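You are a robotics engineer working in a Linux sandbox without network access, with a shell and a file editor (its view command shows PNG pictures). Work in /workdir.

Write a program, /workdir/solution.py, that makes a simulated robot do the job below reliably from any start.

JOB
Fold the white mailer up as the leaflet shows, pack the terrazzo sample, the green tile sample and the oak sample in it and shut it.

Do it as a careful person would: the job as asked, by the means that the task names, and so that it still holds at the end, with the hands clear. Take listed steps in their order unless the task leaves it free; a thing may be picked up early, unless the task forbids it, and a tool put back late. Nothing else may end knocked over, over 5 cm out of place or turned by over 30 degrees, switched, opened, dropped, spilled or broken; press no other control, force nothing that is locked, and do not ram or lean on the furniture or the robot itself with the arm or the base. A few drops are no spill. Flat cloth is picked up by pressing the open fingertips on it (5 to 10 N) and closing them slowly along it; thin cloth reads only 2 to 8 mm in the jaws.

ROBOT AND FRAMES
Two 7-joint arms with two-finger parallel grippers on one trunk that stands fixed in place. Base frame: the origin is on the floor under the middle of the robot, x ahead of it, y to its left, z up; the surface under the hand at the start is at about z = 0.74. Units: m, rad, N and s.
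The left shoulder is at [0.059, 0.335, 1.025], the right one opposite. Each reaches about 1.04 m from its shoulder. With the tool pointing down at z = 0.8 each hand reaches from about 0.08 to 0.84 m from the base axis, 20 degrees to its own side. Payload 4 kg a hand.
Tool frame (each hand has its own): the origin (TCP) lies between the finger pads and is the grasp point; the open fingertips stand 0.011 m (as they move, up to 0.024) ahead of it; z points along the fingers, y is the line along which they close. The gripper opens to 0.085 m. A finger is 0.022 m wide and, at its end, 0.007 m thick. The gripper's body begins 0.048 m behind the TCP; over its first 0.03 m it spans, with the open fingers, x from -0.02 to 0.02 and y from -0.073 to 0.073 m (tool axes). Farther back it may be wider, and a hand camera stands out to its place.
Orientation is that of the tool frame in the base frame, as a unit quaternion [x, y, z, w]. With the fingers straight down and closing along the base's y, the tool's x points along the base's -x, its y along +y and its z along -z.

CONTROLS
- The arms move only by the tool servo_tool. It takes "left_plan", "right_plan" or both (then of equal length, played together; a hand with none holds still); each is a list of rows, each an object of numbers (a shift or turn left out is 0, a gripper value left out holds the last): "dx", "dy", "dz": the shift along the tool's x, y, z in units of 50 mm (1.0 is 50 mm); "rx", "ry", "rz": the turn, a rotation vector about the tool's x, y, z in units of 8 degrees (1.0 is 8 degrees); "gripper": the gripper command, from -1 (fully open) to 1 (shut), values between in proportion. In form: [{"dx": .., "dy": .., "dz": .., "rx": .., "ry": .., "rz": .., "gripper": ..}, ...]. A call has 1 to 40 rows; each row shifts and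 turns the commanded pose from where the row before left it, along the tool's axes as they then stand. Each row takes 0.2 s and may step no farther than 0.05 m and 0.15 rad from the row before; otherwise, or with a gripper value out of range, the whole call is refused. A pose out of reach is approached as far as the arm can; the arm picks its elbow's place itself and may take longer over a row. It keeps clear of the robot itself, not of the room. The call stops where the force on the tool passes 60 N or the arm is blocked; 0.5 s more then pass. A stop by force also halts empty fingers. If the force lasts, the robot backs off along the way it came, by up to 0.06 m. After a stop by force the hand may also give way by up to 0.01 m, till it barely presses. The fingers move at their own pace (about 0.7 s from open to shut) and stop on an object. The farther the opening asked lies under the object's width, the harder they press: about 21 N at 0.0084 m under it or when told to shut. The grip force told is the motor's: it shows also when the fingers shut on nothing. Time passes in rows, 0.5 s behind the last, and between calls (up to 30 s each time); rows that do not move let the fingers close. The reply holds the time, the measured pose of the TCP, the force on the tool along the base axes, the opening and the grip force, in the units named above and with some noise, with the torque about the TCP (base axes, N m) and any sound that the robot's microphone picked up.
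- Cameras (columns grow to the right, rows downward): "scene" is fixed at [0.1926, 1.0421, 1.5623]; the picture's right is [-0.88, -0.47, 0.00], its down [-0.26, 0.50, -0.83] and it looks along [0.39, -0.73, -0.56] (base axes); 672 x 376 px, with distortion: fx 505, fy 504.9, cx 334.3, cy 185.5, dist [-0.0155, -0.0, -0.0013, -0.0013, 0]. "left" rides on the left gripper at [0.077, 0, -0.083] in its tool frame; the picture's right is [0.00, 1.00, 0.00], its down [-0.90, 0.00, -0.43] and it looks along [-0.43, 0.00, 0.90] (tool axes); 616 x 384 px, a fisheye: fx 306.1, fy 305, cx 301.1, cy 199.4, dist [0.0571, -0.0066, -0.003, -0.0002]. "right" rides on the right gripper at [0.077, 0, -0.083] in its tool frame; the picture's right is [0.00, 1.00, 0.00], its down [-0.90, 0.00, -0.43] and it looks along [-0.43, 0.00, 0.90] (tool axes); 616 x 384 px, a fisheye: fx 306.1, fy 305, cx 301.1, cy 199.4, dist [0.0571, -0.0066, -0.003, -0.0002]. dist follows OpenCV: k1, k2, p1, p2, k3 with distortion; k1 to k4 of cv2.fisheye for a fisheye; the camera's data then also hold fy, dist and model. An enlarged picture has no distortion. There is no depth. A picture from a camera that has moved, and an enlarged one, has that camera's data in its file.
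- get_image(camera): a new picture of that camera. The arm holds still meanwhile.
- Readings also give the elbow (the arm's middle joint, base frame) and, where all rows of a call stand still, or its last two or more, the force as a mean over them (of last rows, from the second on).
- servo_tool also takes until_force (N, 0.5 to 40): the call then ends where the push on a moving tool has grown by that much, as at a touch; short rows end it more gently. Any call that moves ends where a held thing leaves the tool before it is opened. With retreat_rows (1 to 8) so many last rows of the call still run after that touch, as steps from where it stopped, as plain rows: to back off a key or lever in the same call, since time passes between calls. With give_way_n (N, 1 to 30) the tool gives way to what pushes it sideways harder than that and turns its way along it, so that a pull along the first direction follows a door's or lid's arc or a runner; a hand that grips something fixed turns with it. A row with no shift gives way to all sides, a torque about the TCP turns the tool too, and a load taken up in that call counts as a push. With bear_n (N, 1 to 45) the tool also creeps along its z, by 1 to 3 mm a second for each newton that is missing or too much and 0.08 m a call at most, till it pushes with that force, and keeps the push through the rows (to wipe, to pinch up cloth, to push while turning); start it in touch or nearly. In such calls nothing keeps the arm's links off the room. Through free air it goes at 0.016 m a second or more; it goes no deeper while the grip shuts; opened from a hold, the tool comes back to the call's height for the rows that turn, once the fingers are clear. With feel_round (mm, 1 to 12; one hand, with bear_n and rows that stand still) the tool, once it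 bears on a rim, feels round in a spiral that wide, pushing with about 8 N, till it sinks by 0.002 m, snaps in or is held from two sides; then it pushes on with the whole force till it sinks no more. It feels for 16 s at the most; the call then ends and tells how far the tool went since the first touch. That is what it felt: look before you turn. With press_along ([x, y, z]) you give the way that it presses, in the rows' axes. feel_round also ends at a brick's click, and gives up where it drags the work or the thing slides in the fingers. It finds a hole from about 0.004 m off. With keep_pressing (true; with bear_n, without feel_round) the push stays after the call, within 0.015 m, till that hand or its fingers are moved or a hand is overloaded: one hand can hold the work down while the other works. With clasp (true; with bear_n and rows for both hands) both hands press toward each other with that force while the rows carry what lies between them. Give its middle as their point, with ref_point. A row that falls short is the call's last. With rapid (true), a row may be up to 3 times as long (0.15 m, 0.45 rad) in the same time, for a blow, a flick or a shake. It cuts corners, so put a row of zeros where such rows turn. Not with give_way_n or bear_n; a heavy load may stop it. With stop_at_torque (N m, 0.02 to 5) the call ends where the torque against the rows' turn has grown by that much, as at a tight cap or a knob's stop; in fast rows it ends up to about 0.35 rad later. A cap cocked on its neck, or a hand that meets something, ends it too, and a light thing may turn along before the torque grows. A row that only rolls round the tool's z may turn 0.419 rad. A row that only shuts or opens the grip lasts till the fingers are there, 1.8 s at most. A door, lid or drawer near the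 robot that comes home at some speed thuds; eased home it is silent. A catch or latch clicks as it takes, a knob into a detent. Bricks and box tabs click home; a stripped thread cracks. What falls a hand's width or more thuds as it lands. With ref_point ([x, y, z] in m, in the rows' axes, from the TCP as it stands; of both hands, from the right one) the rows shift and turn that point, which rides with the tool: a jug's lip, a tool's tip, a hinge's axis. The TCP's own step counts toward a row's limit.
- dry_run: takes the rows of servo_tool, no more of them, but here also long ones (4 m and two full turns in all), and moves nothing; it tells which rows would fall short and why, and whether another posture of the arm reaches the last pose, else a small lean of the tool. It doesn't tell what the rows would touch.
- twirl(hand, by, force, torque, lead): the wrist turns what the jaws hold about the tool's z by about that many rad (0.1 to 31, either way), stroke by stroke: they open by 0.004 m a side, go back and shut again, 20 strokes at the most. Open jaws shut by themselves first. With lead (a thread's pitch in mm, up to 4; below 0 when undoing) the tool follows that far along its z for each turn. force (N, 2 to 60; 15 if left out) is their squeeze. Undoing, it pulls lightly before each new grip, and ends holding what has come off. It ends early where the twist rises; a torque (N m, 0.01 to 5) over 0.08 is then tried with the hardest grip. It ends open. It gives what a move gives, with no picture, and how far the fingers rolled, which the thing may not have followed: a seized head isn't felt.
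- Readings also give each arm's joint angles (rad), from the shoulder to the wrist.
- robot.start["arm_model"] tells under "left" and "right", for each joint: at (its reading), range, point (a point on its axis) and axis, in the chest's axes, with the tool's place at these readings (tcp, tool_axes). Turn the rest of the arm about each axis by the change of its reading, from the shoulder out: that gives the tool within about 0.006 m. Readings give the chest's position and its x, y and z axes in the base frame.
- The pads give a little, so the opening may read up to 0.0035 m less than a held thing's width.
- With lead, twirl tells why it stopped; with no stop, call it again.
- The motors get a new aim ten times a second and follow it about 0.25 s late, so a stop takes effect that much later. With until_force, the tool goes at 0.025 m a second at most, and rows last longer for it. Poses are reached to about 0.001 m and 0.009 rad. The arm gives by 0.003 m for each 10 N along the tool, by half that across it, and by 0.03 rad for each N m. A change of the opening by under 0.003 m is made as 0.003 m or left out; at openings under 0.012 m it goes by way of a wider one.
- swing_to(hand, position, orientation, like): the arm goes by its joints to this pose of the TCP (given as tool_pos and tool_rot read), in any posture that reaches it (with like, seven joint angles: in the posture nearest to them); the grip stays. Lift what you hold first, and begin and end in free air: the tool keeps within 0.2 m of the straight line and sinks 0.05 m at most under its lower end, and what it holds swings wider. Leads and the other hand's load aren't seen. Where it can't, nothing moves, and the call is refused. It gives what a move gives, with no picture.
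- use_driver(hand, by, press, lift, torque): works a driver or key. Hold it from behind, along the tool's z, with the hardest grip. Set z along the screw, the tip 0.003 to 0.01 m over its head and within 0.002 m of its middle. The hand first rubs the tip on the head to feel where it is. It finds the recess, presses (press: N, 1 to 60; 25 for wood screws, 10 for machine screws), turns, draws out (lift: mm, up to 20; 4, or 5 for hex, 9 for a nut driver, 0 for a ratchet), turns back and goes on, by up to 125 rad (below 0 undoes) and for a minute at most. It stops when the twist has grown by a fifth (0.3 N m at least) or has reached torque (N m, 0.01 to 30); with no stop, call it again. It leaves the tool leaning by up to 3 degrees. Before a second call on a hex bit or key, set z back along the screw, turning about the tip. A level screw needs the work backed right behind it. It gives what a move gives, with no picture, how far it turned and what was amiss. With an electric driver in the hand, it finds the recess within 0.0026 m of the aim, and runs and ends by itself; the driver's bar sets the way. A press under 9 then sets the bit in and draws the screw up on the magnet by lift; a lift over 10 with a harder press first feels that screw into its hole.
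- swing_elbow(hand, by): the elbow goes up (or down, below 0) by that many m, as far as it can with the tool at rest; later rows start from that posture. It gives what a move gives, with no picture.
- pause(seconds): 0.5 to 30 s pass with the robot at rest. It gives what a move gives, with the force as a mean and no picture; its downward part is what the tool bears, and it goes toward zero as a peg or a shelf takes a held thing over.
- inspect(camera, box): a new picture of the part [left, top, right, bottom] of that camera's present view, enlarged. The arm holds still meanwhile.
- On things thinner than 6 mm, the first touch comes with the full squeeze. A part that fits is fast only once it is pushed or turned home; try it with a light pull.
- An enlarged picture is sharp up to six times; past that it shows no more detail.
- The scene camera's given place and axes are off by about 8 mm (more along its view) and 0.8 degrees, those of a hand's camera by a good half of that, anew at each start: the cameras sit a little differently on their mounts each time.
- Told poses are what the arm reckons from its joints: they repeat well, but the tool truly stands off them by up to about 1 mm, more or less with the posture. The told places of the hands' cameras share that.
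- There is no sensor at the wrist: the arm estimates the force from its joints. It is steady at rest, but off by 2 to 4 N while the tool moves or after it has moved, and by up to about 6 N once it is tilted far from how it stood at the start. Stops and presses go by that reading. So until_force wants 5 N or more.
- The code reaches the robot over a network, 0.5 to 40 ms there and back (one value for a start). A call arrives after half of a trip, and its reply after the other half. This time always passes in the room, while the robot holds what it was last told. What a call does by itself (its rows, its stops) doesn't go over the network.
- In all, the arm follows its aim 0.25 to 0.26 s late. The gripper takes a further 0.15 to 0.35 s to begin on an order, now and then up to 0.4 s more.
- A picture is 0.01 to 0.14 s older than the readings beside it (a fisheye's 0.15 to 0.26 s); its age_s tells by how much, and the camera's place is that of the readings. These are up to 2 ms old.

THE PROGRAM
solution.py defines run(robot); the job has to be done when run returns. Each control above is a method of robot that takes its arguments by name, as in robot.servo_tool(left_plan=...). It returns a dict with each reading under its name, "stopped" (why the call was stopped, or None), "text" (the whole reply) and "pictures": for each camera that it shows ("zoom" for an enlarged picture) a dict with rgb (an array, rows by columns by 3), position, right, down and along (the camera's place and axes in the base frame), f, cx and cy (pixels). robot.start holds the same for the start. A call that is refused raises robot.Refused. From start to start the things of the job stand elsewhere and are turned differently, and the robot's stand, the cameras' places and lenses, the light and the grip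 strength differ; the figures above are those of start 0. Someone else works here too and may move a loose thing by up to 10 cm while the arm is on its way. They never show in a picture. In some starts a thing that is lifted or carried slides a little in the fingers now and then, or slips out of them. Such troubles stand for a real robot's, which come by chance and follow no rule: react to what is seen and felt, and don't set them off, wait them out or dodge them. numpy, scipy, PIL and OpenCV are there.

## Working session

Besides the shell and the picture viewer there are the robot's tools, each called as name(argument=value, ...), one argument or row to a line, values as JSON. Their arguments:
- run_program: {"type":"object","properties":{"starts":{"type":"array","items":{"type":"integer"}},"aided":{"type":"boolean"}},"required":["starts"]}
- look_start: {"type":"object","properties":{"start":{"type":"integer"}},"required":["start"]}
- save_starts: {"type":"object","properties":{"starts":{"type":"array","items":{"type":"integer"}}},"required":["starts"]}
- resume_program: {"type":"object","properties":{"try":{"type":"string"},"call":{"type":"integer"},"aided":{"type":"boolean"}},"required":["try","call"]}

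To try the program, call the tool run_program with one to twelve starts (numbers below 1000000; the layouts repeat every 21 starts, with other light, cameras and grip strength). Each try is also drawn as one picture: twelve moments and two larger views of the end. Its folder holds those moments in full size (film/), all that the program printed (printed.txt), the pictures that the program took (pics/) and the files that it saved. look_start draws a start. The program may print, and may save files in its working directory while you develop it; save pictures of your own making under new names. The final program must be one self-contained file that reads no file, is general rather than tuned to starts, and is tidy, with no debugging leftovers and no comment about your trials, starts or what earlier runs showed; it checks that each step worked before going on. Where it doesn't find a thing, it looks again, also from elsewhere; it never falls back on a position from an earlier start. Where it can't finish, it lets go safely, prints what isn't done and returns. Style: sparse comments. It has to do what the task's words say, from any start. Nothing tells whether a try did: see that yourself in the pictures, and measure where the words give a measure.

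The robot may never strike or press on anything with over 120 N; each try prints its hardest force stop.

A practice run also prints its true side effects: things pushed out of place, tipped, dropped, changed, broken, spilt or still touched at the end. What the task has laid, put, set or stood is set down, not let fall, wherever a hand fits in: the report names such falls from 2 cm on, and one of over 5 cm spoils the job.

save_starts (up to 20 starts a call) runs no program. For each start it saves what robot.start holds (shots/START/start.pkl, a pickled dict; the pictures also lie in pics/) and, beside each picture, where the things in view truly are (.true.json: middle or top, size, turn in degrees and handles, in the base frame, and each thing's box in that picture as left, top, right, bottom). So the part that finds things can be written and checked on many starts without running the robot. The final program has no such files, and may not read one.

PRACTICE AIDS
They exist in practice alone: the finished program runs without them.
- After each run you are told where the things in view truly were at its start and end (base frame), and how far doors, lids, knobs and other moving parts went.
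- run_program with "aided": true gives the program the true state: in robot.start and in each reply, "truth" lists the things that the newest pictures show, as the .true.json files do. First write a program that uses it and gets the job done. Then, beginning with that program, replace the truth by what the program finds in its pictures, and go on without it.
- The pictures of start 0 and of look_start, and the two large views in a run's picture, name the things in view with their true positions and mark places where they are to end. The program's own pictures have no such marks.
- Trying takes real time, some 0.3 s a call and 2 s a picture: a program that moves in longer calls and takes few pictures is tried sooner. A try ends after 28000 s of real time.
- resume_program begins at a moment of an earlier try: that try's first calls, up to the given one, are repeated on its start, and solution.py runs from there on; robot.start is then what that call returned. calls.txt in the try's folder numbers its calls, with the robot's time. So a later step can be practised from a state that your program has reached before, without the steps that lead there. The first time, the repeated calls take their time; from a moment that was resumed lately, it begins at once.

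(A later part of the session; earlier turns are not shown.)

```bash
cd /workdir && cat src/c_eyes.py src/d_plan.py
```

```text
# ---------------------------------------------------------------- seeing

TABLE_Z = 740.0
SAMPLES = {'terrazzo': (100, 52, 16), 'green tile': (105, 50, 16), 'oak': (110, 52, 16)}
CELL = 4.0
GRID = np.stack(np.meshgrid(np.arange(240, 1060, CELL), np.arange(-680, 680, CELL), indexing='ij'), -1)


def raster(polygons, corner=GRID[0, 0], shape=GRID.shape[:2]):
    mask = np.zeros(shape, np.uint8)
    for polygon in polygons:
        cells = (np.asarray(polygon)[:, :2] - corner) / CELL
        cv2.fillPoly(mask, [np.round(16 * cells[:, ::-1]).astype(np.int32)], 1, shift=4)
    return mask


def lifted(outline, z=0.0):
    outline = np.asarray(outline, float)
    return np.concatenate([outline, np.full(outline.shape[:-1] + (1,), z)], -1)


def oblong(length, width, z=0.0):
    return lifted(both_sides([(length / 2, -width / 2), (length / 2, width / 2)]), z)


BLANK = [lifted(panel[3]) for panel in PANELS.values()]


class View:
    """A picture of a hand's camera. mount corrects the camera's told place and axes."""

    def __init__(self, picture, side, mount):
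        self.side, self.mount = side, mount
        self.rgb = picture['rgb'].astype(np.float32)
        self.origin = 1000 * np.array(picture['position'])
        self.R = np.column_stack([picture[name] for name in ('right', 'down', 'along')])
        self.centre, self.focal = vec(picture['cx'], picture['cy']), vec(picture['f'], picture['fy'])
        self.lens = np.r_[np.array(picture['dist'])[::-1], 1]
        bright = cv2.blur(self.rgb.max(2), (3, 3))
        dark = cv2.morphologyEx(np.uint8(bright < .36 * np.median(bright[:240])), cv2.MORPH_OPEN, np.ones((7, 7)))
        self.clear = np.float32(cv2.dilate(dark, np.ones((23, 23))) == 0)

    def balance(self, white):
        self.white = white
        self.level = np.float32(self.rgb[..., 2] / white[2])

    def eye(self):
        return self.origin + self.R @ self.mount[:3]

    def project(self, points, mount=None):
        mount = self.mount if mount is None else mount
        local = ((points - self.origin) @ self.R - mount[:3]) @ Rotation.from_rotvec(mount[3:], degrees=True).as_matrix()
        radius = np.maximum(np.hypot(local[..., 0], local[..., 1]), 1e-9)
        angle = np.minimum(np.arctan2(radius, local[..., 2]), 1.4)
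        return self.centre + self.focal * local[..., :2] * (angle * np.polyval(self.lens, angle ** 2) / radius)[..., None]

    @staticmethod
    def read(image, pixels):
        return cv2.remap(image, np.float32(pixels), None, cv2.INTER_LINEAR, borderMode=cv2.BORDER_CONSTANT)

    def covered(self, polygons):
        mask = np.zeros(self.rgb.shape[:2], np.uint8)
        for polygon in polygons:
            outline = np.linspace(polygon, np.roll(polygon, -1, 0), 4, endpoint=False, axis=1).reshape(-1, 3)
            cv2.fillPoly(mask, [np.round(self.project(outline)).astype(np.int32)], 1)
        return np.float32(cv2.dilate(mask, np.ones((3, 3))))

    def from_above(self, height):
        """The colours of a level plane on GRID, and where they are seen."""
        pixels = self.project(lifted(GRID, TABLE_Z + height))
        return self.read(self.rgb, pixels), self.read(self.clear, pixels) > .99


def search(evidence, polygons, yaws, rim):
    """Finds the place where the evidence is high in the polygons and low round them."""
    size = int(max(np.linalg.norm(polygon, axis=1).max() for polygon in polygons) / CELL) + rim + 2
    padded = np.pad(np.float32(evidence), size)
    best = -np.inf, None
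    for yaw in yaws:
        inside = raster([polygon @ turn(EZ, yaw).T for polygon in polygons], -size * CELL, (2 * size + 1,) * 2)
        around = cv2.dilate(inside, np.ones((2 * rim + 1,) * 2)) - inside
        score = cv2.matchTemplate(padded, np.float32(inside / inside.sum() - around / around.sum()) / 2, cv2.TM_CCORR)
        cell = np.unravel_index(score.argmax(), score.shape)
        if score[cell] > best[0]:
            best = score[cell], Place(*GRID[cell], yaw, TABLE_Z)
    return best


def blend(maps):
    return sum(value * seen for value, seen in maps) / np.maximum(sum(seen * 1. for _, seen in maps), 1)


def make_edges():
    """Points along the panels' outlines on both faces: panel, point, way out of the panel, face normal, is a cut."""
    rows = []
    flat = {name: np.float32(panel[3]) for name, panel in PANELS.items()}
    for index, (name, outline) in enumerate(flat.items()):
        middle = outline.mean(0)
        for a, b in zip(outline, np.roll(outline, -1, 0)):
            out = unit((b[1] - a[1], a[0] - b[0]))
            out *= np.sign(out @ (a - middle))
            count = int(np.linalg.norm(b - a) / 6)
            for t in (np.arange(count) + .5) / max(count, 1):
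                p = a + t * (b - a)
                notch_or_tab = abs(p[0]) < 14 and p[1] < -120 or abs(p[1]) < 14 and abs(p[0]) > 236
                beyond = tuple(map(float, p + .6 * out))
                cut = all(cv2.pointPolygonTest(other, beyond, False) < 0 for other in flat.values())
                if not notch_or_tab:
                    rows += [(index, (*p, z), (*out, 0), (0, 0, face), cut) for z, face in ((0, -1), (CARD, 1))]
    return [np.array(column) for column in zip(*rows)]


EDGE_PANEL, EDGE_POINT, EDGE_OUT, EDGE_NORMAL, EDGE_CUT = make_edges()


class Shape:
    """The mailer at a place, with its creases at some angles."""

    def __init__(self, place, angles):
        self.place, self.angles = place, angles
        frames = fold(angles).values()
        self.R = np.array([place.R @ R for R, _ in frames])
        self.t = np.array([place.world(t) for _, t in frames])
        self.points = self.turned(EDGE_POINT) + self.t[EDGE_PANEL]

    def turned(self, vectors):
        return np.einsum('nij,nj->ni', self.R[EDGE_PANEL], vectors)

    def polygons(self):
        return [(panel + (0, 0, CARD / 2)) @ R.T + t for panel, R, t in zip(BLANK, self.R, self.t)]

    def depth(self, eye, targets, own):
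        """How far behind each target its ray meets another panel than its own."""
        nearest = np.full(len(targets), np.inf)
        for index, (panel, R, t) in enumerate(zip(BLANK, self.R, self.t)):
            start, ray = (eye - t) @ R, (targets - eye) @ R
            share = (CARD / 2 - start[2]) / (ray[:, 2] + 1e-9)
            offset = (start + share[:, None] * ray)[:, None] - panel
            side = np.roll(panel, -1, 0) - panel
            area = side[:, 0] * offset[..., 1] - side[:, 1] * offset[..., 0]
            inside = ((area >= 0).all(1) | (area <= 0).all(1)) & (share > 0) & (own != index)
            nearest = np.minimum(nearest, np.where(inside, share, np.inf))
        return (nearest - 1) * np.linalg.norm(targets - eye, axis=1)

    def edges(self, view):
        """The outline points that show in a view: their numbers, pixels, and the pixel step out of the card."""
        eye, normal, out = view.eye(), self.turned(EDGE_NORMAL), self.turned(EDGE_OUT)
        sight = eye - self.points
        facing = (normal * sight).sum(1) / np.linalg.norm(sight, axis=1)
        pixels = view.project(self.points)
        which = np.flatnonzero((facing > .2) & (view.read(view.clear, pixels[None])[0] > .99))
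        points, pixels, out, own = self.points[which], pixels[which], out[which], EDGE_PANEL[which]
        along = view.project(points + np.cross(normal[which], out)) - pixels
        step = along[:, ::-1] * (1, -1) / np.linalg.norm(along, axis=1, keepdims=True)
        step *= np.sign((step * (view.project(points + out) - pixels)).sum(1, keepdims=True))
        free = (self.depth(eye, points - 3 * out, own) > 0) & (self.depth(eye, points + 5 * out, own) > 1e6)
        return which[free], pixels[free], step[free]


def steps_across(view, pixels, step, window):
    """How much darker it gets at each offset along step; the offsets are half a pixel apart."""
    offsets = np.arange(-window - 1.5, window + 1.6, .5)
    line = pixels[:, None] + offsets[:, None] * step[:, None]
    along = step[:, None, ::-1] * (1, -1)
    level = sum(view.read(view.level, line + k * along) for k in (-1.5, -.5, .5, 1.5)) / 4
    return offsets[3:-3], (level[:, :-6] + level[:, 1:-5] + level[:, 2:-4] - level[:, 4:-2] - level[:, 5:-1] - level[:, 6:]) / 3


def fit(views, shape, spreads, windows, calibrate=False):
    """Moves the mailer's outline onto the edges in the pictures. spreads tells how unsure each angle is."""
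    names = list(spreads)
    mounts = {view.side: view.mount for view in views} if calibrate else {}
    x = np.r_[shape.place.x, shape.place.y, shape.place.yaw, [shape.angles.get(name, 0) for name in names]]
    count = len(x)
    prior = np.r_[x, np.zeros(6 * len(mounts))]
    spread = np.r_[15, 15, 5, [spreads[name] for name in names], [5, 5, 5, .6, .6, .6] * len(mounts)]
    x = np.concatenate([x, *mounts.values()])

    def shape_of(x):
        return Shape(Place(*x[:3], shape.place.z), {**shape.angles, **dict(zip(names, x[3:]))})

    for window in windows:
        now = shape_of(x)
        nudged = [shape_of(x + .1 * e).points for e in np.eye(len(x))[:count]]
        slopes, misses, weights = [], [], []
        for view in views:
            which, pixels, step = now.edges(view)
            if not len(which):
                continue
            offsets, drop = steps_across(view, pixels, step, window)
            peak = np.clip((drop * np.exp(-.5 * (offsets / window) ** 2)).argmax(1), 1, len(offsets) - 2)
            a, b, c = (drop[np.arange(len(peak)), peak + k] for k in (-1, 0, 1))
            misses.append(offsets[peak] + np.clip(.25 * (c - a) / np.maximum(2 * b - a - c, 1e-6), -.5, .5))
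            weights.append(np.clip(b / .15, 0, 1) ** 2)
            moved = [view.project(points[which]) for points in nudged]
            for side in mounts:
                moved += [view.project(now.points[which], view.mount + .1 * e * (side == view.side)) for e in np.eye(6)]
            slopes.append(((np.array(moved) - pixels) * step).sum(2).T / .1)
        if not slopes:
            return shape, 0
        slopes, misses, weights = map(np.concatenate, (slopes, misses, weights))
        change = np.zeros(len(x))
        for scale in np.geomspace(window, max(window / 6, .5), 5):
            w = weights / (1 + ((misses - slopes @ change) / scale) ** 2) / (3 * scale) ** 2
            normal = slopes.T @ (slopes * w[:, None]) + np.diag(spread ** -2.)
            change = np.linalg.solve(normal, slopes.T @ (w * misses) + (prior - x) / spread ** 2)
        x = x + change
        for mount, value in zip(mounts.values(), x[count:].reshape(-1, 6)):
            mount[:] = value
    return shape_of(x), np.mean(weights * (abs(misses) < 1.2))


def table_edge(views):
    """Where the brown of the table begins, or None."""
    rise = []
    for view in views:
        rgb, seen = view.from_above(0)
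        colour = np.log((rgb + 1) / view.white)
        seen &= (colour[..., 2] < -.25) & (abs(GRID[..., 1]) < 480)
        brown = colour[..., 0] - colour[..., 2]
        rise.append([np.median((brown[i:i + 5].mean(0) - brown[i - 5:i].mean(0))[columns]) if columns.sum() > 20 else 0
                     for i in range(5, 80) for columns in [seen[i - 5:i + 5].all(0)]])
    rise = np.max(rise, 0)
    return GRID[5 + rise.argmax(), 0, 0] - CELL / 2 if rise.max() > .06 else None


def likeness(name, colour):
    """From -1 to 1: how much colours, as logarithms of their share of white, are those of a sample."""
    red, green, blue = np.moveaxis(colour, -1, 0)
    return np.clip({'terrazzo': (green + .25) * 10,
                    'green tile': (green - red - .1) * 12,
                    'oak': np.minimum((red - blue - .5) * 10, (red + .6) * 8)}[name], -1, 1)


class Eyes:
    def __init__(self, rig):
        self.rig = rig
        self.mounts = {side: np.zeros(6) for side in HAND}
        self.white = {}

    def views(self, sides=HAND):
        self.rig.pause(.5)
        views = [View(self.rig.picture(HAND[side]), side, self.mounts[side]) for side in sides]
        for view in views:
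            if view.side not in self.white:
                rgb, seen = view.from_above(CARD)
                near = rgb[seen & (abs(GRID[..., 0] - 620) < 230) & (abs(GRID[..., 1]) < 380)]
                self.white[view.side] = np.median(near[near[:, 2] >= np.percentile(near[:, 2], 88)], 0)
            view.balance(self.white[view.side])
        return views

    @staticmethod
    def blank(views, calibrate=False):
        evidence = blend([(np.clip((rgb[..., 2] / view.white[2] - .8) * 10, -1, 1), seen)
                          for view in views for rgb, seen in [view.from_above(CARD)]])
        score, place = search(evidence, BLANK, range(0, 360, 3), 5)
        if score > .6:
            shape, match = fit(views, Shape(place, {}), {}, (12, 8, 4, 3, 2), calibrate)
            return shape if match > .3 else None

    @staticmethod
    def sample(name, views, mailer=None, height=16):
        """The place of a sample whose top is at that height, or None. What the mailer covers is left out."""
        maps = []
        for view in views:
            pixels = view.project(lifted(GRID, TABLE_Z + height))
            value = likeness(name, np.log((view.read(view.rgb, pixels) + 1) / view.white))
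            if mailer:
                value[view.read(view.covered(mailer.polygons()), pixels) > .5] = -1
            maps.append((value, view.read(view.clear, pixels) > .99))
        outline, evidence = [oblong(*SAMPLES[name][:2])], blend(maps)
        _, place = search(evidence, outline, range(0, 180, 9), 3)
        score, place = search(evidence, outline, place.yaw + np.arange(-6, 7, 1.5), 3)
        print('   sample', name, round(float(score), 2), place.x, place.y, place.yaw)  #dev
        return place if score > .62 else None

# ---------------------------------------------------------------- making room

MIDDLE = 40  # the blank turns in the least room about this Y
WORK_ROOM = [oblong(620, 230), oblong(320, 420) + (0, 80, 0)]
UPRIGHT_REACH = 700


def side_of(point):
    return 1 if point[1] < 0 else -1


def from_shoulder(points, side):
    return np.asarray(points)[..., :2] - vec(59, -335 * side)


def rim(name, place):
    corners = place.world(oblong(*SAMPLES[name][:2]))
    return np.concatenate([np.linspace(a, b, 8, endpoint=False) for a, b in zip(corners, np.roll(corners, -1, 0))])


class Room:
    """Tells how far points are from some polygons."""

    def __init__(self, polygons):
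        self.field = CELL * ndimage.distance_transform_edt(raster(polygons) == 0)

    def __call__(self, points):
        cells = np.round((points[..., :2] - GRID[0, 0]) / CELL).astype(int)
        return self.field[tuple(np.moveaxis(np.clip(cells, 0, np.array(self.field.shape) - 1), -1, 0))]


def plan_slide(start, goal, samples):
    """Strokes for the blank's middle, the room they take and the samples in their way."""
    here = Room([start.world(panel) for panel in BLANK])
    start, goal = start.moved(0, MIDDLE), goal.moved(0, MIDDLE)
    angle = wrap(goal.yaw - start.yaw)
    stops = [start, goal]
    if abs(angle) > 62:
        stops[1:] = [Place(goal.x, goal.y, start.yaw + a, goal.z) for a in sweep(0, angle, 60)]
        if start.distance(goal) < 25:
            del stops[1]
    plans = []
    for lags in ((1, 1, 1), (1, 4, 4), (4, 1, 4), (1, 1, 4), (4, 1, 1)):
        strokes = [[a.toward(b, t ** vec(*lags)) for t in np.linspace(0, 1, 17)] for a, b in zip(stops, stops[1:])]
        swept = [place.moved(0, -MIDDLE).world(panel) for stroke in strokes for place in stroke for panel in BLANK]
        room = Room(swept)
        plans.append((strokes, swept, [name for name, place in samples.items() for points in [rim(name, place)]
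                                       if (room(points) < np.minimum(here(points) - 5, 12)).any()]))
    return min(plans, key=lambda plan: len(plan[2]))


def lies_well(name, samples, mailer):
    """Whether a sample is out of the way and can be picked up."""
    place = samples[name]
    points = rim(name, place)
    return (Room([mailer.world(part) for part in WORK_ROOM])(points).min() > 0
            and all(Room([rim(other, at)])(points).min() > 26 for other, at in samples.items() if other != name)
            and np.linalg.norm(from_shoulder(place.o, side_of(place.o))) < UPRIGHT_REACH)


def drag_options(name, samples, mailer, obstacles, swept, edge):
    """Costs and places of straight drags to where a sample lies well, or at least out of swept."""
    place, side = samples[name], side_of(samples[name].o)
    points = rim(name, place)
    others = [rim(other, at) for other, at in samples.items() if other != name]
    goals = GRID[::3, ::3].reshape(-1, 2)
    goals = goals[(goals[:, 0] > edge + 75) & (goals[:, 0] < max(edge + 340, place.x))
                  & (side * goals[:, 1] < 0) & (abs(goals[:, 1]) < max(440, abs(place.y)))]
    shifts = lifted(goals - place.o[:2])
    there = points + shifts[:, None]

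    def lack(polygons, margin):
        return np.maximum(margin - Room(polygons)(there).min(1), 0)

    unfit = (lack([mailer.world(part) for part in WORK_ROOM], 18) + lack(others, 45)
             + np.maximum(np.linalg.norm(from_shoulder(goals, side), axis=1) - UPRIGHT_REACH + 20, 0))
    if swept:
        unfit = lack(swept, 28) + lack(others, 20) + 3 * (unfit > 0)
    room = Room(obstacles + others)
    way = points + shifts[:, None, None] * np.linspace(0, 1, 16)[:, None, None]
    rub = np.maximum(np.minimum(room(points), 10) - room(way), 0).mean(2).sum(1)
    costs = 100 + np.linalg.norm(shifts, axis=1) + 60 * (rub + unfit)
    options = []
    for _ in range(8):
        best = costs.argmin()
        options.append((costs[best], Place(*goals[best], place.yaw, place.z)))
        costs[np.linalg.norm(goals - goals[best], axis=1) < 60] = np.inf
    return options


def plan_drag(names, samples, *surroundings):
    """The next drag toward getting the named samples placed; it may move another one out of their way."""
    plans = []
    for name in samples:
        for cost, goal in drag_options(name, samples, *surroundings):
            rest = [drag_options(other, {**samples, name: goal}, *surroundings)[0][0] for other in names if other != name]
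            plans.append((1.05 * cost + sum(rest), name, goal))
    return min(plans, key=lambda plan: plan[0])[1:]
```

```bash
cd /workdir && cat src/e_moves.py src/f_steps.py
```

```text
# ---------------------------------------------------------------- moves on the mailer

UPRIGHT = axes(-EZ, -EY)
HOME = tip_at((200, -40, 210), UPRIGHT, 85)
GIVE, SPLAY = 0.58, 0.14  # mm per N of push: the arm gives along it, and would slide away from its shoulder


def lowest(pose):
    return min((pose.p + pose.R @ vec(x, y, reach(pose.opening)))[2]
               for x in (-11, 11) for y in (-pose.opening / 2 - 5, pose.opening / 2 + 5))


def resting(x, y, R, opening, height=CARD):
    """The pose in which the fingertips just touch a level face."""
    pose = tip_at((x, y, height), R, opening)
    return pose.shifted(0, 0, height - lowest(pose))


def pressing(pose, side, force):
    """The aim (base frame) that makes a resting hand push straight down."""
    outward = unit((pose.p - vec(59, -side * 335, 0)) * (1, 1, 0))
    return pose.shifted(*(-force * (GIVE * EZ + SPLAY * outward)))


def hooked(edge, outward, R, opening, finger, depth):
    """The pose in which a finger's inner face lies behind a panel's edge and overlaps it by depth."""
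    steep = finger * R[:, 1] @ outward > 0
    return tip_at(edge + depth * (R[:, 2] if steep else -outward), R, opening, finger)


ON_FLAP = resting(200, 0, axes((-.2, 0, -1), -EY), 0)
ON_BASE = resting(25, -8, axes((-.05, .05, -1), -EY), 0)
ON_WALL = resting(87.5, -15, axes((-.3, 0, -1), -EY), 0, 72.3)
BACKSTOP = tip_at((40, 64, 45), axes((0, -sin(20), -cos(20)), EY))


class Hands:
    """The folding moves. M is the mailer's place and angles are those of its creases, as last seen."""

    def __init__(self, robot):
        self.rig = Rig(robot)
        self.M, self.angles = None, dict.fromkeys(list(PANELS)[1:], 0)

    def go(self, side, *poses, **options):
        """Poses are given for the right hand, in the mailer's frame."""
        if not self.rig.go(side, *[self.M(pose.mirrored(side)) for pose in poses], **options):
            raise Trouble(f'the {HAND[side]} hand was stopped')

    def both(self, *poses, **options):
        if not self.rig.move({side: [self.M(pose.mirrored(side)) for pose in poses] for side in HAND}, **options):
            raise Trouble('the hands were stopped')

    def press(self, side, pose, force, above=130):
        self.go(side, pose.shifted(0, 0, above), pose.shifted(0, 0, min(above, 5)))
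        self.rig.go(side, pressing(self.M(pose.mirrored(side)), side, force), pace=5)

    def release(self, side, pose, above=130):
        self.go(side, pose.shifted(0, 0, 4), pace=6)
        self.go(side, pose.shifted(0, 0, above), HOME)

    @contextmanager
    def holding(self, side, pose, force, above=130):
        self.press(side, pose, force, above)
        yield
        self.release(side, pose, above)

    @contextmanager
    def backing(self):
        """The left hand stands behind the box."""
        way = [HOME, BACKSTOP.shifted(170, 30, 110), BACKSTOP.shifted(30, 30, 40), BACKSTOP.shifted(0, 12, 0)]
        self.go(-1, *way)
        self.go(-1, BACKSTOP, pace=4)
        yield
        self.go(-1, *way[::-1])

    def raise_front(self):
        R = axes((-.3, sin(25), -cos(25)), -EX)

        def at(a, out=0):
            outward = vec(0, -cos(a), sin(a))
            return hooked(on_panel('front', {'front': a}, 55, -120.3) + out * outward, outward, R, 40, -1, 12)

        with self.holding(-1, resting(20, 30, axes((-.2, 0, -1), EY), 0), 30):
            self.go(1, at(0, 8).shifted(0, 0, 100), at(0, 8))
            self.go(1, *[at(a, -4) for a in sweep(0, 30, 10)], pace=5)
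            self.go(1, *[at(a) for a in sweep(40, 152, 7)], pace=8)
            self.note('front')  #dev
            self.rig.pause(8)
            self.go(1, *[at(a) for a in sweep(145, 75, 10)], at(72).shifted(0, 0, 70), HOME, pace=20)

    @staticmethod
    def behind_wing(a, out=0):
        R, outward = axes((-.25, -.15, -1), EX), vec(0, cos(a), sin(a))
        edge = on_panel('back', {'back': a}, np.interp(a, [105, 135], [103, 94]), 210) + out * outward
        return hooked(edge, outward, R, 85, np.sign(R[1, 1]), np.interp(a, [40, 105, 145], [25, 16, 56]))

    def raise_back(self):
        n = unit((20.5, 59.5, 0))
        R = axes(-EZ * cos(6) - n * sin(6), np.cross(n, EZ))

        def at(a, out):
            edge = on_panel('back', {'back': a}, *(vec(105, 205.1, 0) + out * n)[:2])
            return tip_at(edge, R, 85, np.sign(R[:, 1] @ n))

        on_base = resting(20, -23, axes((0, .2, -1), -EY), 0)
        self.press(-1, on_base, 35)
        self.go(1, at(0, 7).shifted(-60, -60, 70), at(0, 7).shifted(0, 0, 25), at(0, 7).shifted(0, 0, 6))
        self.go(1, at(0, 7), at(0, -3), pace=3)
        self.go(1, *[at(a, np.interp(a, [36, 65], [-3, -2])) for a in sweep(3, 108, 3)], pace=10)
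        self.note('108')  #dev
        self.rig.pause(3)
        self.go(1, *[at(a, -2) for a in sweep(100, 40, 10)], at(36, 25))
        # The holding hand stays just over the card, or the lid's weight would tip the blank over.
        self.go(-1, on_base.shifted(0, 0, 3), pace=5)
        self.press(-1, ON_FLAP, 40, 3)
        at = self.behind_wing
        self.go(1, at(35, 14))
        self.go(1, *[at(a) for a in sweep(35, 150, 5)], pace=15)
        self.note('back')  #dev
        self.rig.pause(8)
        self.go(1, *[at(a) for a in sweep(145, 65, 8)], at(62).shifted(0, -100, 0), HOME, pace=25)
        self.release(-1, ON_FLAP)

    def fold_ears(self, side):
        R = axes((-sin(62), 0, -cos(62)), EZ)

        def at(end, a):
            off = np.interp(a, [0, 45, 90], [13, 9, 6])
            return tip_at((90 + 28 * cos(a) + off * sin(a), end * (54 - 28 * sin(a) + off * cos(a)), 17), R)

        def between(x, opening):
            return tip_at((x, 0, 17), R, opening)

        with self.holding(-side, ON_FLAP, 40):
            for end in (-1, 1):
                self.go(side, at(end, 0).shifted(50, end * 22, 40 * (end < 0)), at(end, 0).shifted(0, end * 22, 0))
                self.go(side, *[at(end, a) for a in sweep(0, 105, 15)], pace=8)
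                self.go(side, tip_at((150, end * 25, 17), R))
            self.go(side, between(150, 50), between(150, 50), between(97, 50), pace=10)
            self.go(side, between(97, 30))
            self.go(side, between(42, 30), pace=8)
            self.note('ears')  #dev
            self.rig.pause(8)
            self.go(side, between(110, 30), pace=10)
            self.go(side, between(160, 30).shifted(0, 0, 30), HOME)

    def curl_side(self, side):
        """Bends the inner wall up by friction on its edge, so that a finger fits under it."""
        def at(a, out):
            lean = np.interp(a, [15, 60], [4, 25])
            R = axes((-sin(lean), 0, -cos(lean)), -EY)
            return tip_at((169.1 + (67.4 + out) * cos(a), -25, (67.4 + out) * sin(a) - .7), R, 60, np.sign(R[0, 1]))

        self.go(side, at(0, 9).shifted(0, 0, 60), at(0, 9).shifted(0, 0, 6))
        self.go(side, at(0, 9), at(0, -5), pace=3)
        self.note('preload')  #dev
        self.go(side, *[at(a, np.interp(a, [20, 50], [-5, -4])) for a in [2, 4, 7, *sweep(11, 68, 4)]], pace=10)
        self.note('curled')  #dev
        self.rig.pause(2)
        self.go(side, *[at(a, -3) for a in sweep(62, 34, 7)], at(30, 25), at(30, 25).shifted(0, 0, 80))

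    def raise_side(self, side):
        R = axes((-sin(42), 0, -cos(42)), -EY)
        outer, top, inner = (self.angles[part, side] for part in ('outer', 'top', 'inner'))

        def at(a, out=0):
            angles = {('outer', 1): a, ('top', 1): top, ('inner', 1): inner}
            outward = vec(cos(a + top + inner), 0, sin(a + top + inner))
            edge = on_panel(('inner', 1), angles, 236.5 + out, -20)
            return hooked(edge, outward, R, 48, np.sign(R[0, 1]), np.interp(a - outer, [0, 20], [16, 24]))

        self.go(side, at(outer, 25).shifted(0, 0, 50), at(outer, 25).shifted(0, 0, -9), at(outer, 3))
        self.note('hook')  #dev
        self.go(side, *[at(a, -2) for a in sweep(outer, 30, 4)], pace=10)
        self.note('30')  #dev
        self.go(side, *[at(a) for a in sweep(34, 96, 4)], pace=10)
        self.note('side')  #dev
        self.rig.pause(3)
        self.go(side, *[at(a) for a in sweep(90, 35, 10)], at(28, 45), at(28, 45).shifted(20, 0, 60), HOME)

    def straighten_walls(self):
        before = tip_at((30, -90, 50), axes((0, .3, -1), -EY))
        self.go(1, before.shifted(0, 0, 60), before)
        self.go(1, before.shifted(0, 28, 0), pace=5)
        self.go(1, before, before.shifted(0, 0, 100))
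        at = self.behind_wing
        self.go(1, at(60, 30).shifted(-100, 0, 60), at(60, 30), at(60))
        self.go(1, *[at(a) for a in sweep(65, 98, 5)], pace=15)
        self.go(1, *[at(a) for a in sweep(95, 75, 5)], at(72, 40), HOME, pace=20)

    def roll_side(self, side):
        R = axes((0, sin(24), -cos(24)), -EY)

        def at(x, z, opening=60):
            return tip_at((x, 18, z), R, opening, -np.sign(R[0, 1]))

        def astride(z, opening, x=90):
            return tip_at((x, 18, z), R, opening)

        self.go(side, at(235, 190), at(235, 64))
        self.go(side, at(200, 59), at(160, 82), at(125, 102), at(100, 112), at(75, 112), at(55, 99), at(46, 82), pace=12)
        self.go(side, at(44, 66, 55), at(47, 52, 52), at(52, 40, 46), pace=6)
        self.go(side, *[astride(np.interp(w, [12, 43], [26, 39]), w, 96 - w / 2) for w in sweep(43, 12.5, 3.2)], pace=3)
        # The palm pushes the tab into its slot, while the fingers keep the two walls together.
        clicks = self.rig.clicks
        for opening in (0, 12.5, 0, 12.5, 0):
            self.go(side, astride(17, self.rig.aim[side].opening), *[astride(17, opening)] * 6, pace=4)
            for force in (22,) if opening else (36, 44, 50):
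                if self.rig.clicks == clicks:
                    self.rig.go(side, pressing(self.M(astride(12, opening).mirrored(side)), side, force), pace=3)
                    self.note('F%d' % force)  #dev
            if self.rig.clicks > clicks:
                break
        self.rig.pause(3)
        self.go(side, astride(14, 0), *[astride(14, 40)] * 4, pace=5)
        self.go(side, astride(150, 40).shifted(0, -30, 0), HOME)
        return self.rig.clicks > clicks

    def bend_by_tuck(self, point, R, lid, tuck, dwell):
        """Takes the tuck flap from its side, turns it and the lid to these angles and lets them spring back."""
        def at(angles, opening):
            return riding(tip_at((*point, CARD / 2), R, opening), 'tuck', {**self.angles, 'lid': angles[0], 'tuck': angles[1]})

        start, end = vec(self.angles['lid'], self.angles['tuck']), vec(lid, tuck)
        rest = np.where(abs(end - start) > 12, .62 * (end - 12 * np.sign(end)), start)
        self.go(1, at(start, 60).backed(70), at(start, 60))
        self.go(1, *[at(start, 0)] * 5)
        self.go(1, *[at(angles, 0) for angles in np.linspace(start, end, 20)], pace=10)
        self.note('bent')  #dev
        self.rig.pause(dwell)
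        self.go(1, *[at(angles, 0) for angles in np.linspace(end, rest, 10)], pace=10)
        self.go(1, *[at(rest, 30)] * 4, at(rest, 30).backed(70), HOME)

    def lay_lid_back(self):
        with self.holding(-1, ON_WALL, 15):
            self.bend_by_tuck((52, 250), axes((-cos(20), -sin(20), 0), EY), -45, 0, 4)

    def crease_tuck(self):
        self.bend_by_tuck((56, 258), axes(-EX, -EY), self.angles['lid'], 92, 8)

    def on_wing(self, lid, wing, opening):
        pose = tip_at((117, 183, CARD / 2), axes((-sin(8), -cos(8), 0), -EX), opening)
        return riding(pose, ('wing', 1), {'back': self.angles['back'], 'lid': lid, ('wing', 1): wing})

    def fold_wings(self):
        """Folds both wings in and carries the lid forward by them, till the side walls hold them."""
        at, lid = self.on_wing, self.angles['lid']
        self.both(at(lid, 0, 40).shifted(75, 0, 15), at(lid, 0, 40).shifted(40, 0, 5), at(lid, 0, 40))
        self.both(*[at(lid, 0, 0)] * 5)
        self.note('pinched')  #dev
        self.both(*[at(np.interp(a, [0, 94], [lid, 0]), a, 0) for a in sweep(0, 94, 6)], pace=10)
        self.note('wings')  #dev
        self.both(*[at(a, np.interp(a, [20, 40], [94, 91]), 0) for a in sweep(0, 46, 3)], pace=10)
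        self.note('lowered')  #dev
        self.rig.pause(8)
        self.both(*[at(a, 91, 0) for a in sweep(46, 38, 3)], *[at(38, 90, 16)] * 4)
        self.both(at(38, 90, 16).backed(40), pace=10)
        self.both(at(38, 90, 16).backed(40).shifted(60, 0, 50), HOME)

    def on_corner(self, lid, tuck, clear):
        """One finger lies on the tuck flap, the other is clear of the lid by that many degrees."""
        angles = {'back': 90, 'lid': lid, 'tuck': tuck}
        p = on_panel('tuck', angles, 15, 260)
        q = min((on_panel('lid', angles, 15, y) for y in range(130, 220)), key=lambda q: abs(np.linalg.norm(q - p) - 46))
        R = turn(EX, clear) @ axes(np.cross(q - p, EX), -EX)
        return tip_at(p, R, 46, -np.sign(R[1, 1]))

    def shut(self):
        at = self.on_corner
        lid, tuck = self.angles['back'] + self.angles['lid'] - 90, self.angles['tuck']
        self.go(1, at(lid, tuck, 12).backed(70), at(lid, tuck, 12).backed(10))
        self.go(1, *[at(lid + (46 - lid) * t, tuck + (118 - tuck) * t, 12 - 12 * t ** 3) for t in np.linspace(0, 1, 16)], pace=4)
        self.note('squeezed')  #dev
        self.go(1, *[at(a, 118, 0) for a in sweep(46, 61, 3)], pace=4)
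        self.note('entered')  #dev
        last = at(61, 118, 0)
        finger = np.sign(last.R[1, 1])
        u = np.linalg.norm((last.tip() + finger * 23 * last.R[:, 1] - vec(0, WALL_Y, 70.2))[1:])

        def on_lid(a, lean, opening):
            R = axes((0, sin(lean), -cos(lean)), -EX)
            return tip_at(on_panel('lid', {'back': 90, 'lid': a}, 15, 120.3 + u), R, opening, finger)

        lean = np.degrees(np.arcsin(last.R[1, 2]))
        self.go(1, *[on_lid(61, lean * (1 - t), 46 + 24 * t) for t in np.linspace(0, 1, 8)], pace=4)
        self.go(1, *[on_lid(a, 0, 70) for a in sweep(61, 94, 3)], pace=4)
        self.note('pressed')  #dev
        self.rig.pause(10)
        self.go(1, on_lid(90, 0, 70).shifted(0, 0, 30), pace=5)
        self.go(1, HOME)
```

```bash
cd /workdir && cat src/g_job.py dev/dev.py
```

```text
# ---------------------------------------------------------------- the job

AHEAD = Place(0, 0, -90, TABLE_Z)
LOOKING_BACK = tip_at((200, 600, 320), axes(-EZ, EY), 85)
OVERVIEWS = [tip_at((210, 490, 440), axes((0, .14, -1), -EY), 85),
             tip_at((340, 560, 380), axes((.1, .35, -1), -EY), 85),
             tip_at((150, 450, 380), axes((-.1, -.1, -1), -EY), 85)]
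LOOKS = [tip_at((230, 10, 240), axes((-sin(40), 0, -cos(40)), -EY), 85),
         tip_at((130, -30, 235), axes((-.25, .14, -1), -EY), 85)]


class Job(Hands):
    def __init__(self, robot):
        super().__init__(robot)
        self.eyes = Eyes(self.rig)
        self.edge, self.samples = None, {}

    def views_from(self, place, *poses, sides=HAND):
        views = []
        for pose in poses:
            self.rig.move({side: [place(pose.mirrored(side))] for side in sides})
            views += self.eyes.views(sides)
        return views

    def first_look(self):
        for pose in OVERVIEWS:
            views = self.views_from(AHEAD, LOOKING_BACK, pose)
            self.edge = table_edge(views)
            if self.edge and self.eyes.blank(views, calibrate=True):
                self.record('first', views)  #dev
                return
        raise Trouble("the blank or the table's edge was not found")

    def survey(self):
        views = []
        for pose in OVERVIEWS:
            views += self.views_from(AHEAD, pose)
            blank = self.eyes.blank(views)
            self.samples = {name: self.eyes.sample(name, views, blank) for name in SAMPLES}
            if blank and all(self.samples.values()):
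                self.M = blank.place
                self.record('survey', views)  #dev
                return
        raise Trouble('the blank or a sample was not found')

    def drag(self, ways, height, still_there):
        """Presses fingertips on a flat thing and takes it along, if it is still where it was seen."""
        poses = {}
        for side, way in ways.items():
            far = max(from_shoulder(way, side), key=np.linalg.norm)
            lean = np.degrees(np.arcsin(np.clip((np.linalg.norm(far) - 660) / 325, 0, .62)))
            R = axes(lifted(unit(far)) * sin(lean) - EZ * cos(lean), EX)
            poses[side] = [resting(*point[:2], R, 0, TABLE_Z + height) for point in way]

        def over(pose, up):
            return pose.backed(up * .7).shifted(0, 0, up * .3)

        self.rig.move({side: [over(way[0], 220).opened(85), over(way[0], 130).opened(85)] for side, way in poses.items()})
        if still_there(self.eyes.views(ways)):
            self.rig.move({side: [over(way[0], 130), over(way[0], 6)] for side, way in poses.items()}, pace=25)
            self.rig.move({side: [pressing(way[0], side, 14)] for side, way in poses.items()}, pace=4)
            self.feel('pressed')  #dev
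            self.rig.move({side: [pressing(pose, side, 14) for pose in way] for side, way in poses.items()}, pace=12)
            self.feel('dragged')  #dev
            self.rig.move({side: [way[-1].shifted(0, 0, 5), over(way[-1], 220)] for side, way in poses.items()})

    def slide_blank(self, stroke):
        across = -90 - stroke[0].toward(stroke[-1], .5).yaw

        def still_there(views):
            seen, match = fit(views, Shape(self.M, {}), {}, (10, 5, 2))
            print('   still', match, seen.place.distance(self.M))  #dev
            return match > .5 and seen.place.distance(self.M) < 12

        self.drag({side: [place.world(turn(EZ, across) @ (100 * side * EX)) for place in stroke] for side in HAND},
                  CARD, still_there)

    def drag_sample(self, name, goal):
        place = self.samples[name]

        def still_there(views):
            seen = self.eyes.sample(name, views, Shape(self.M, self.angles))
            return seen and seen.distance(place) < 12

        print('drag', name, place.o, goal.o)  #dev
        self.drag({side_of(place.o): [place.o, goal.o]}, SAMPLES[name][2], still_there)

    def arrange(self):
        """Brings the blank square to the table's edge, its front wall overhanging, and the samples within reach."""
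        goal = Place(np.clip(480, self.edge + 62, self.edge + 85), 0, -90, TABLE_Z)
        for _ in range(16):
            self.survey()
            if self.M.distance(goal) < 10 and abs(wrap(self.M.yaw - goal.yaw)) < 3:
                swept, names = [], [name for name in SAMPLES if not lies_well(name, self.samples, self.M)]
                if not names:
                    return
            else:
                strokes, swept, names = plan_slide(self.M, goal, self.samples)
                if not names:
                    self.slide_blank(strokes[0])
                    continue
            blank = [self.M.world(panel) for panel in BLANK]
            self.drag_sample(*plan_drag(names, self.samples, goal, blank, swept, self.edge))
        raise Trouble('the blank and the samples could not be laid out')

    def calibrate(self):
        views = self.views_from(self.M, tip_at((140, 90, 190), axes(-EZ, EY), 85), LOOKS[1].shifted(0, 0, -40), LOOKS[0])
        self.M = self.eyes.blank(views, calibrate=True).place
        self.record('calibrated', views)  #dev
        self.both(HOME)

    def look(self, sides=HAND):
        views = self.views_from(self.M, *LOOKS, sides=sides)
        self.rig.move({side: [self.M(HOME.mirrored(side))] for side in sides})
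        self.record('look', views)  #dev
        self.cheat()  #dev

    def gripping(self, name, place):
        """The hand's pose on a sample, with its camera clear of the lid and of its own forearm."""
        side = side_of(place.o)

        def awkward(pose):
            bearing = np.degrees(split(pose.R, side)[3])
            camera = self.M.local(pose.p + 100 * pose.R[:, 0])
            return 1000 * (not 5 < bearing < 290) + max(0, 130 - np.hypot(side * camera[0] - 140, camera[1] - 80)) + bearing / 50

        return min((place(tip_at((0, 0, 6), axes(-EZ, end * EX), SAMPLES[name][1])) for end in (1, -1)), key=awkward)

    def pack(self, name, level):
        place, width = self.samples[name], SAMPLES[name][1]
        side = side_of(place.o)
        grip = self.gripping(name, place).opened(85)
        self.rig.go(side, grip.shifted(0, 0, 200), grip.shifted(0, 0, 80))
        views = self.eyes.views([side])
        place = self.eyes.sample(name, views, Shape(self.M, self.angles))
        self.record('hover', views)  #dev
        grip = self.gripping(name, place).opened(width + 26)
        self.rig.go(side, grip.shifted(0, 0, 30), grip, pace=15)
        grip = grip.opened(width - 9)
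        self.rig.go(side, *[grip] * 6)
        print('grip', self.rig.pose(side).opening, self.rig.read(side, 'grip_force'))  #dev
        R = axes(-EZ, -EX)
        here = self.M.local(place.o) * (side, 1, 1)
        down = tip_at((0, -3, max(25, CARD + 16 * level + 7)), R, width).opened(width - 9)
        beside = tip_at((300, -8, 45), R, width).opened(width - 9)
        outward = self.M.R @ EX * side * max(0, 300 - here[0])
        self.rig.go(side, grip.shifted(0, 0, 40), grip.shifted(*outward).shifted(0, 0, 40), self.M(beside.mirrored(side)),
                    pace=20, carrying=True)
        views = self.eyes.views([side])
        held = self.eyes.sample(name, views, Shape(self.M, self.angles), 55)
        print('held', held and (self.M.local(held.o), held.yaw - self.M.yaw), self.rig.pose(side).opening)  #dev
        self.record('held', views)  #dev
        self.go(side, beside.shifted(-60, 0, 60), beside.shifted(-300, 0, 60), pace=20, carrying=True)
        self.go(side, down.shifted(0, 0, 25), down, pace=8, carrying=True)
        self.note('down')  #dev
        self.go(side, *[down.opened(width + 7)] * 4)
        self.go(side, down.opened(width + 7).shifted(0, 0, 25), beside.shifted(-300, 0, 80).opened(width + 7), pace=10)
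        self.go(side, HOME)

    def fold_up(self):
        self.raise_front()
        self.look()
        self.raise_back()
        self.look()
        for side in HAND:
            self.fold_ears(side)
            self.look()
        for side in HAND:
            with self.holding(-side, ON_BASE, 25):
                self.curl_side(side)
                self.look([side])
                self.raise_side(side)
            self.look()
            with self.holding(-side, *((ON_FLAP, 30) if side > 0 else (ON_WALL, 15))):
                if side > 0:
                    self.straighten_walls()
                    self.note('straight')  #dev
                print('click', self.roll_side(side))
            self.look()

    def fill(self):
        self.lay_lid_back()
        self.look()
        for level, name in enumerate(SAMPLES):
            self.pack(name, level)
            self.look()

    def close(self):
        self.fold_wings()
        self.look()
        with self.backing():
            self.crease_tuck()
            self.look([1])
            self.shut()
        self.look()


def run(robot):
    job = Job(robot)
    job.first_look()
    job.arrange()
    job.calibrate()
    job.fold_up()
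    job.fill()
    job.close()

# ================= dev harness
import builtins, pickle, traceback
_log=open('log.txt','w')
def print(*a):
    _log.write(' '.join(map(str,a))+'\n'); _log.flush()
np.set_printoptions(precision=1,suppress=True,linewidth=200)
TRUTH={}; NCALL=[0]; LOOKLOG=[]
_call=Rig.call
def call(self,name,**a):
    r=_call(self,name,**a); NCALL[0]+=1
    if name=='get_image':
        for k in (r.get('truth') or []): TRUTH[k['name'].replace('white mailer ','')]=k
    elif name=='servo_tool': TRUTH['stale']=1
    bad=[l for l in r['text'].split('\n') if 'out of reach' in l or 'sound' in l or 'hear' in l or 'click' in l]
    if r['stopped'] or bad: print('   !! call',NCALL[0]+CALL0,name,r['stopped'],bad)
    return r
Rig.call=call
_vinit=View.__init__
def vinit(self,picture,side,mount):
    _vinit(self,picture,side,mount); self.call=NCALL[0]+CALL0
    self.meta={k:v for k,v in picture.items() if k!='rgb'}; self.png=cv2.imencode('.png',picture['rgb'])[1]
View.__init__=vinit
_vf=Job.views_from
def vf(self,*a,**k):
    TRUTH.clear(); return _vf(self,*a,**k)
Job.views_from=vf
TN={'front wall':'front','back wall':'back','lid':'lid','tuck flap':'tuck'}
for s,h in HAND.items():
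    for a,b in (('front ear','front ear'),('back ear','back ear'),('lid wing','wing'),('outer wall','outer'),('wall top','top'),('inner wall','inner')): TN[h+' '+a]=(b,s)
PIV={'back wall':(0,51.6),'front wall':(0,-51.6),'left outer wall':(-93.3,0),'right outer wall':(93.3,0)}
def nm(n): return n if isinstance(n,str) else {'front ear':'fe','back ear':'be'}.get(n[0],n[0])+'RL'[n[1]<0]
KNOWN={}
def true_state():
    T=TRUTH; P=[]; Q=[]; m=T.get('white mailer')
    if m: P.append((0,0)); Q.append(m['centre'][:2])
    for k,v in PIV.items():
        if k in T: P.append(v); Q.append(T[k]['pivot'][:2])
    KNOWN.update({TN[k]:v['now'] for k,v in T.items() if k in TN})
    if len(P)<2-bool(m): return None,dict(KNOWN)
    P=np.array(P,float); Q=np.array(Q)*1000; p=P-P.mean(0); q=Q-Q.mean(0)
    a=np.degrees(np.arctan2((p[:,0]*q[:,1]-p[:,1]*q[:,0]).sum(),(p*q).sum()))
    if m: a=m['yaw']+(np.clip(wrap(a-m['yaw']),-.45,.45) if len(P)>2 else 0)
    t=Q.mean(0)-turn(EZ,a)[:2,:2]@P.mean(0)
    return Place(t[0],t[1],a,740),dict(KNOWN)
def angs(A):
    o=[]
    for k in ('front','back','lid','tuck'):
        if abs(A.get(k,0))>=1: o.append('%s=%.0f'%(k[0] if k in('front','back') else k,A[k]))
    for k,t in (('front ear','fe'),('back ear','be'),('outer','o'),('top','t'),('inner','i'),('wing','w')):
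        if max(abs(A.get((k,s),0)) for s in HAND)>=1: o.append('%s=%.0f/%.0f'%(t,A.get((k,1),0),A.get((k,-1),0)))
    return ' '.join(o)
def pl(M): return M and '(%.1f %.1f %.1f)'%(M.x,M.y,M.yaw)
def feel(self,tag):
    rig=self.rig; M=self.M
    print('#%d %.0fs'%(NCALL[0]+CALL0,rig.state['time_s']),tag,*['| %s %s o%.0f F%s j%s'%(HAND[s][0],M.local(rig.pose(s).tip()),rig.pose(s).opening,(M.R.T@rig.force(s)).round().astype(int),np.degrees(rig.read(s,'joint angles')[4:]).round().astype(int)) for s in HAND])
def note(self,tag):
    feel(self,tag)
    if NOTECAMS and self.rig.robot.start.get('truth') is not None:
        TRUTH.clear()
        for c in NOTECAMS: self.rig.picture(c)
        M,A=true_state(); print('      T',pl(M),angs(A),'tilt',TRUTH.get('white mailer',{}).get('tilt'))
def record(self,tag,views):
    M,A=true_state(); S={k:(v['centre'],v['yaw'],v['tilt']) for k,v in TRUTH.items() if 'sample' in k}
    print('#%d %.0fs'%(NCALL[0]+CALL0,self.rig.state['time_s']),tag.upper(),'est',pl(self.M),'true',pl(M),angs(A),*(['%s%s'%(k[0],np.r_[np.array(v[0])*1000,v[1:]].round().astype(int)) for k,v in S.items()] if tag in('survey','hover','held') or A.get('lid',0)<-5 else []))
    if tag in('first','calibrated'): print('   mounts',self.eyes.mounts,'edge',self.edge)
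    with open('looks.pkl','ab') as f:
        pickle.dump(dict(tag=tag,call=NCALL[0]+CALL0,views=[(v.side,v.meta,v.png) for v in views],est=self.M and (self.M.x,self.M.y,self.M.yaw),angles=dict(self.angles),
            true=M and (M.x,M.y,M.yaw),true_angles=A,seen=list(TRUTH),samples=S,mounts={s:m.copy() for s,m in self.eyes.mounts.items()},white=dict(self.eyes.white),edge=self.edge,
            places={k:p and (p.x,p.y,p.yaw) for k,p in self.samples.items()}),f)
def cheat(self):
    M,A=true_state(); self.angles.update(A); self.M=M or self.M
NOTECAMS=('scene','right')
Job.note=note; Job.feel=feel; Job.record=record; Job.cheat=cheat
_run=run
def run(robot):
    try: main(robot)
    except Exception: print(traceback.format_exc())
def main(robot): _run(robot)
```

```bash
cd /workdir && cat dev/p && cat runs/040_start8/log.txt | cut -c1-220 | tail -50 && ls runs/040_start8/pics | tr '\n' ' '
```

```text
#!/bin/bash
# p cols width idx... : montage of the last run's pictures by index (0-based among the program's own; negative from the end)
cd /workdir; R=${RUN:-$(ls -d runs/* | tail -1)}
python3 - $R "$@" <<'P'
import sys,glob; sys.path.insert(0,'dev')
from mont import mont
fs=[f for f in sorted(glob.glob(sys.argv[1]+'/pics/*.png')) if '/000_' not in f]
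w=int(sys.argv[3]); mont([fs[int(i)] for i in sys.argv[4:]],'tmp/a.png',int(sys.argv[2]),w,int(w*384/640))
P
   sample terrazzo 0.92 824.0 -172.0 51.0
   sample green tile 0.92 624.0 -364.0 171.0
   sample oak 0.89 792.0 312.0 174.0
#91 176s SURVEY est (504.8 -2.3 272.4) true (504.0 -1.0 -88.0)  t[ 824 -170  748   51    0] g[ 623 -363  748  170    0] o[793 312 748 171   0]
drag oak [792. 312. 740.] [732. 316. 740.]
   sample oak 0.55 800.0 308.0 168.0
   sample terrazzo 0.89 824.0 -172.0 46.5
   sample green tile 0.92 624.0 -364.0 171.0
   sample oak 0.89 792.0 312.0 174.0
#98 190s SURVEY est (504.8 -2.4 272.4) true (504.0 -1.0 -88.0)  t[ 824 -170  748   51    0] g[ 623 -363  748  170    0] o[793 312 748 171   0]
drag oak [792. 312. 740.] [732. 316. 740.]
   sample oak 0.54 800.0 308.0 168.0
   sample terrazzo 0.92 824.0 -172.0 51.0
   sample green tile 0.92 624.0 -364.0 171.0
   sample oak 0.88 792.0 308.0 172.5
#105 205s SURVEY est (504.8 -2.4 272.4) true (504.0 -1.0 -88.0)  t[ 824 -170  748   51    0] g[ 623 -363  748  170    0] o[793 312 748 171   0]
drag oak [792. 308. 740.] [732. 304. 740.]
   sample oak 0.56 796.0 308.0 168.0
   sample terrazzo 0.89 824.0 -172.0 46.5
   sample green tile 0.92 624.0 -364.0 171.0
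   sample oak 0.89 792.0 312.0 174.0
#112 219s SURVEY est (504.6 -2.4 272.4) true (504.0 -1.0 -88.0)  t[ 824 -170  748   51    0] g[ 623 -363  748  170    0] o[793 312 748 171   0]
drag oak [792. 312. 740.] [732. 316. 740.]
   sample oak 0.55 800.0 308.0 168.0
   sample terrazzo 0.91 824.0 -172.0 51.0
   sample green tile 0.92 624.0 -364.0 171.0
   sample oak 0.89 792.0 312.0 174.0
#119 233s SURVEY est (504.8 -2.4 272.4) true (504.0 -1.0 -88.0)  t[ 824 -170  748   51    0] g[ 623 -363  748  170    0] o[793 312 748 171   0]
drag oak [792. 312. 740.] [732. 316. 740.]
   sample oak 0.55 800.0 308.0 168.0
   sample terrazzo 0.87 824.0 -172.0 46.5
   sample green tile 0.92 624.0 -364.0 171.0
   sample oak 0.9 792.0 312.0 174.0
#126 248s SURVEY est (504.6 -2.6 272.4) true (504.0 -1.0 -88.0)  t[ 824 -170  748   51    0] g[ 623 -363  748  170    0] o[793 312 748 171   0]
drag oak [792. 312. 740.] [732. 316. 740.]
   sample oak 0.54 800.0 308.0 168.0
Traceback (most recent call last):
  File "solution.py", line 1239, in run
    try: main(robot)
         ~~~~^^^^^^^
  File "solution.py", line 1241, in main
    def main(robot): _run(robot)
                     ~~~~^^^^^^^
  File "solution.py", line 1156, in run
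    job.arrange()
    ~~~~~~~~~~~^^
  File "solution.py", line 1059, in arrange
    raise Trouble('the blank and the samples could not be laid out')
<run_path>.Trouble: the blank and the samples could not be laid out

000_left.json 000_left.png 000_right.json 000_right.png 000_scene.json 000_scene.png 004_right.json 004_right.png 005_left.json 005_left.png 009_right.json 009_right.png 010_left.json 010_left.png 013_right.json 013_right.png 014_left.json 014_left.png 018_right.json 018_right.png 019_left.json 019_left.png 029_right.json 029_right.png 030_left.json 030_left.png 034_right.json 034_right.png 043_right.json 043_right.png 044_left.json 044_left.png 048_left.json 048_left.png 052_right.json 052_right.png 053_left.json 053_left.png 057_left.json 057_left.png 061_right.json 061_right.png 062_left.json 062_left.png 066_left.json 066_left.png 070_right.json 070_right.png 071_left.json 071_left.png 075_left.json 075_left.png 079_right.json 079_right.png 080_left.json 080_left.png 084_left.json 084_left.png 088_right.json 088_right.png 089_left.json 089_left.png 093_left.json 093_left.png 096_right.json 096_right.png 097_left.json 097_left.png 102_left.json 102_left.png 105_right.json 105_right.png 106_left.json 106_left.png 110_left.json 110_left.png 113_right.json 113_right.png 114_left.json 114_left.png 118_left.json 118_left.png 121_right.json 121_right.png 122_left.json 122_left.png 126_left.json 126_left.png 129_right.json 129_right.png 130_left.json 130_left.png 134_left.json 134_left.png 137_right.json 137_right.png 138_left.json 138_left.png 142_left.json 142_left.png 145_right.json 145_right.png 146_left.json 146_left.png 150_left.json 150_left.png 153_right.json 153_right.png 154_left.json 154_left.png 158_left.json 158_left.png 
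```

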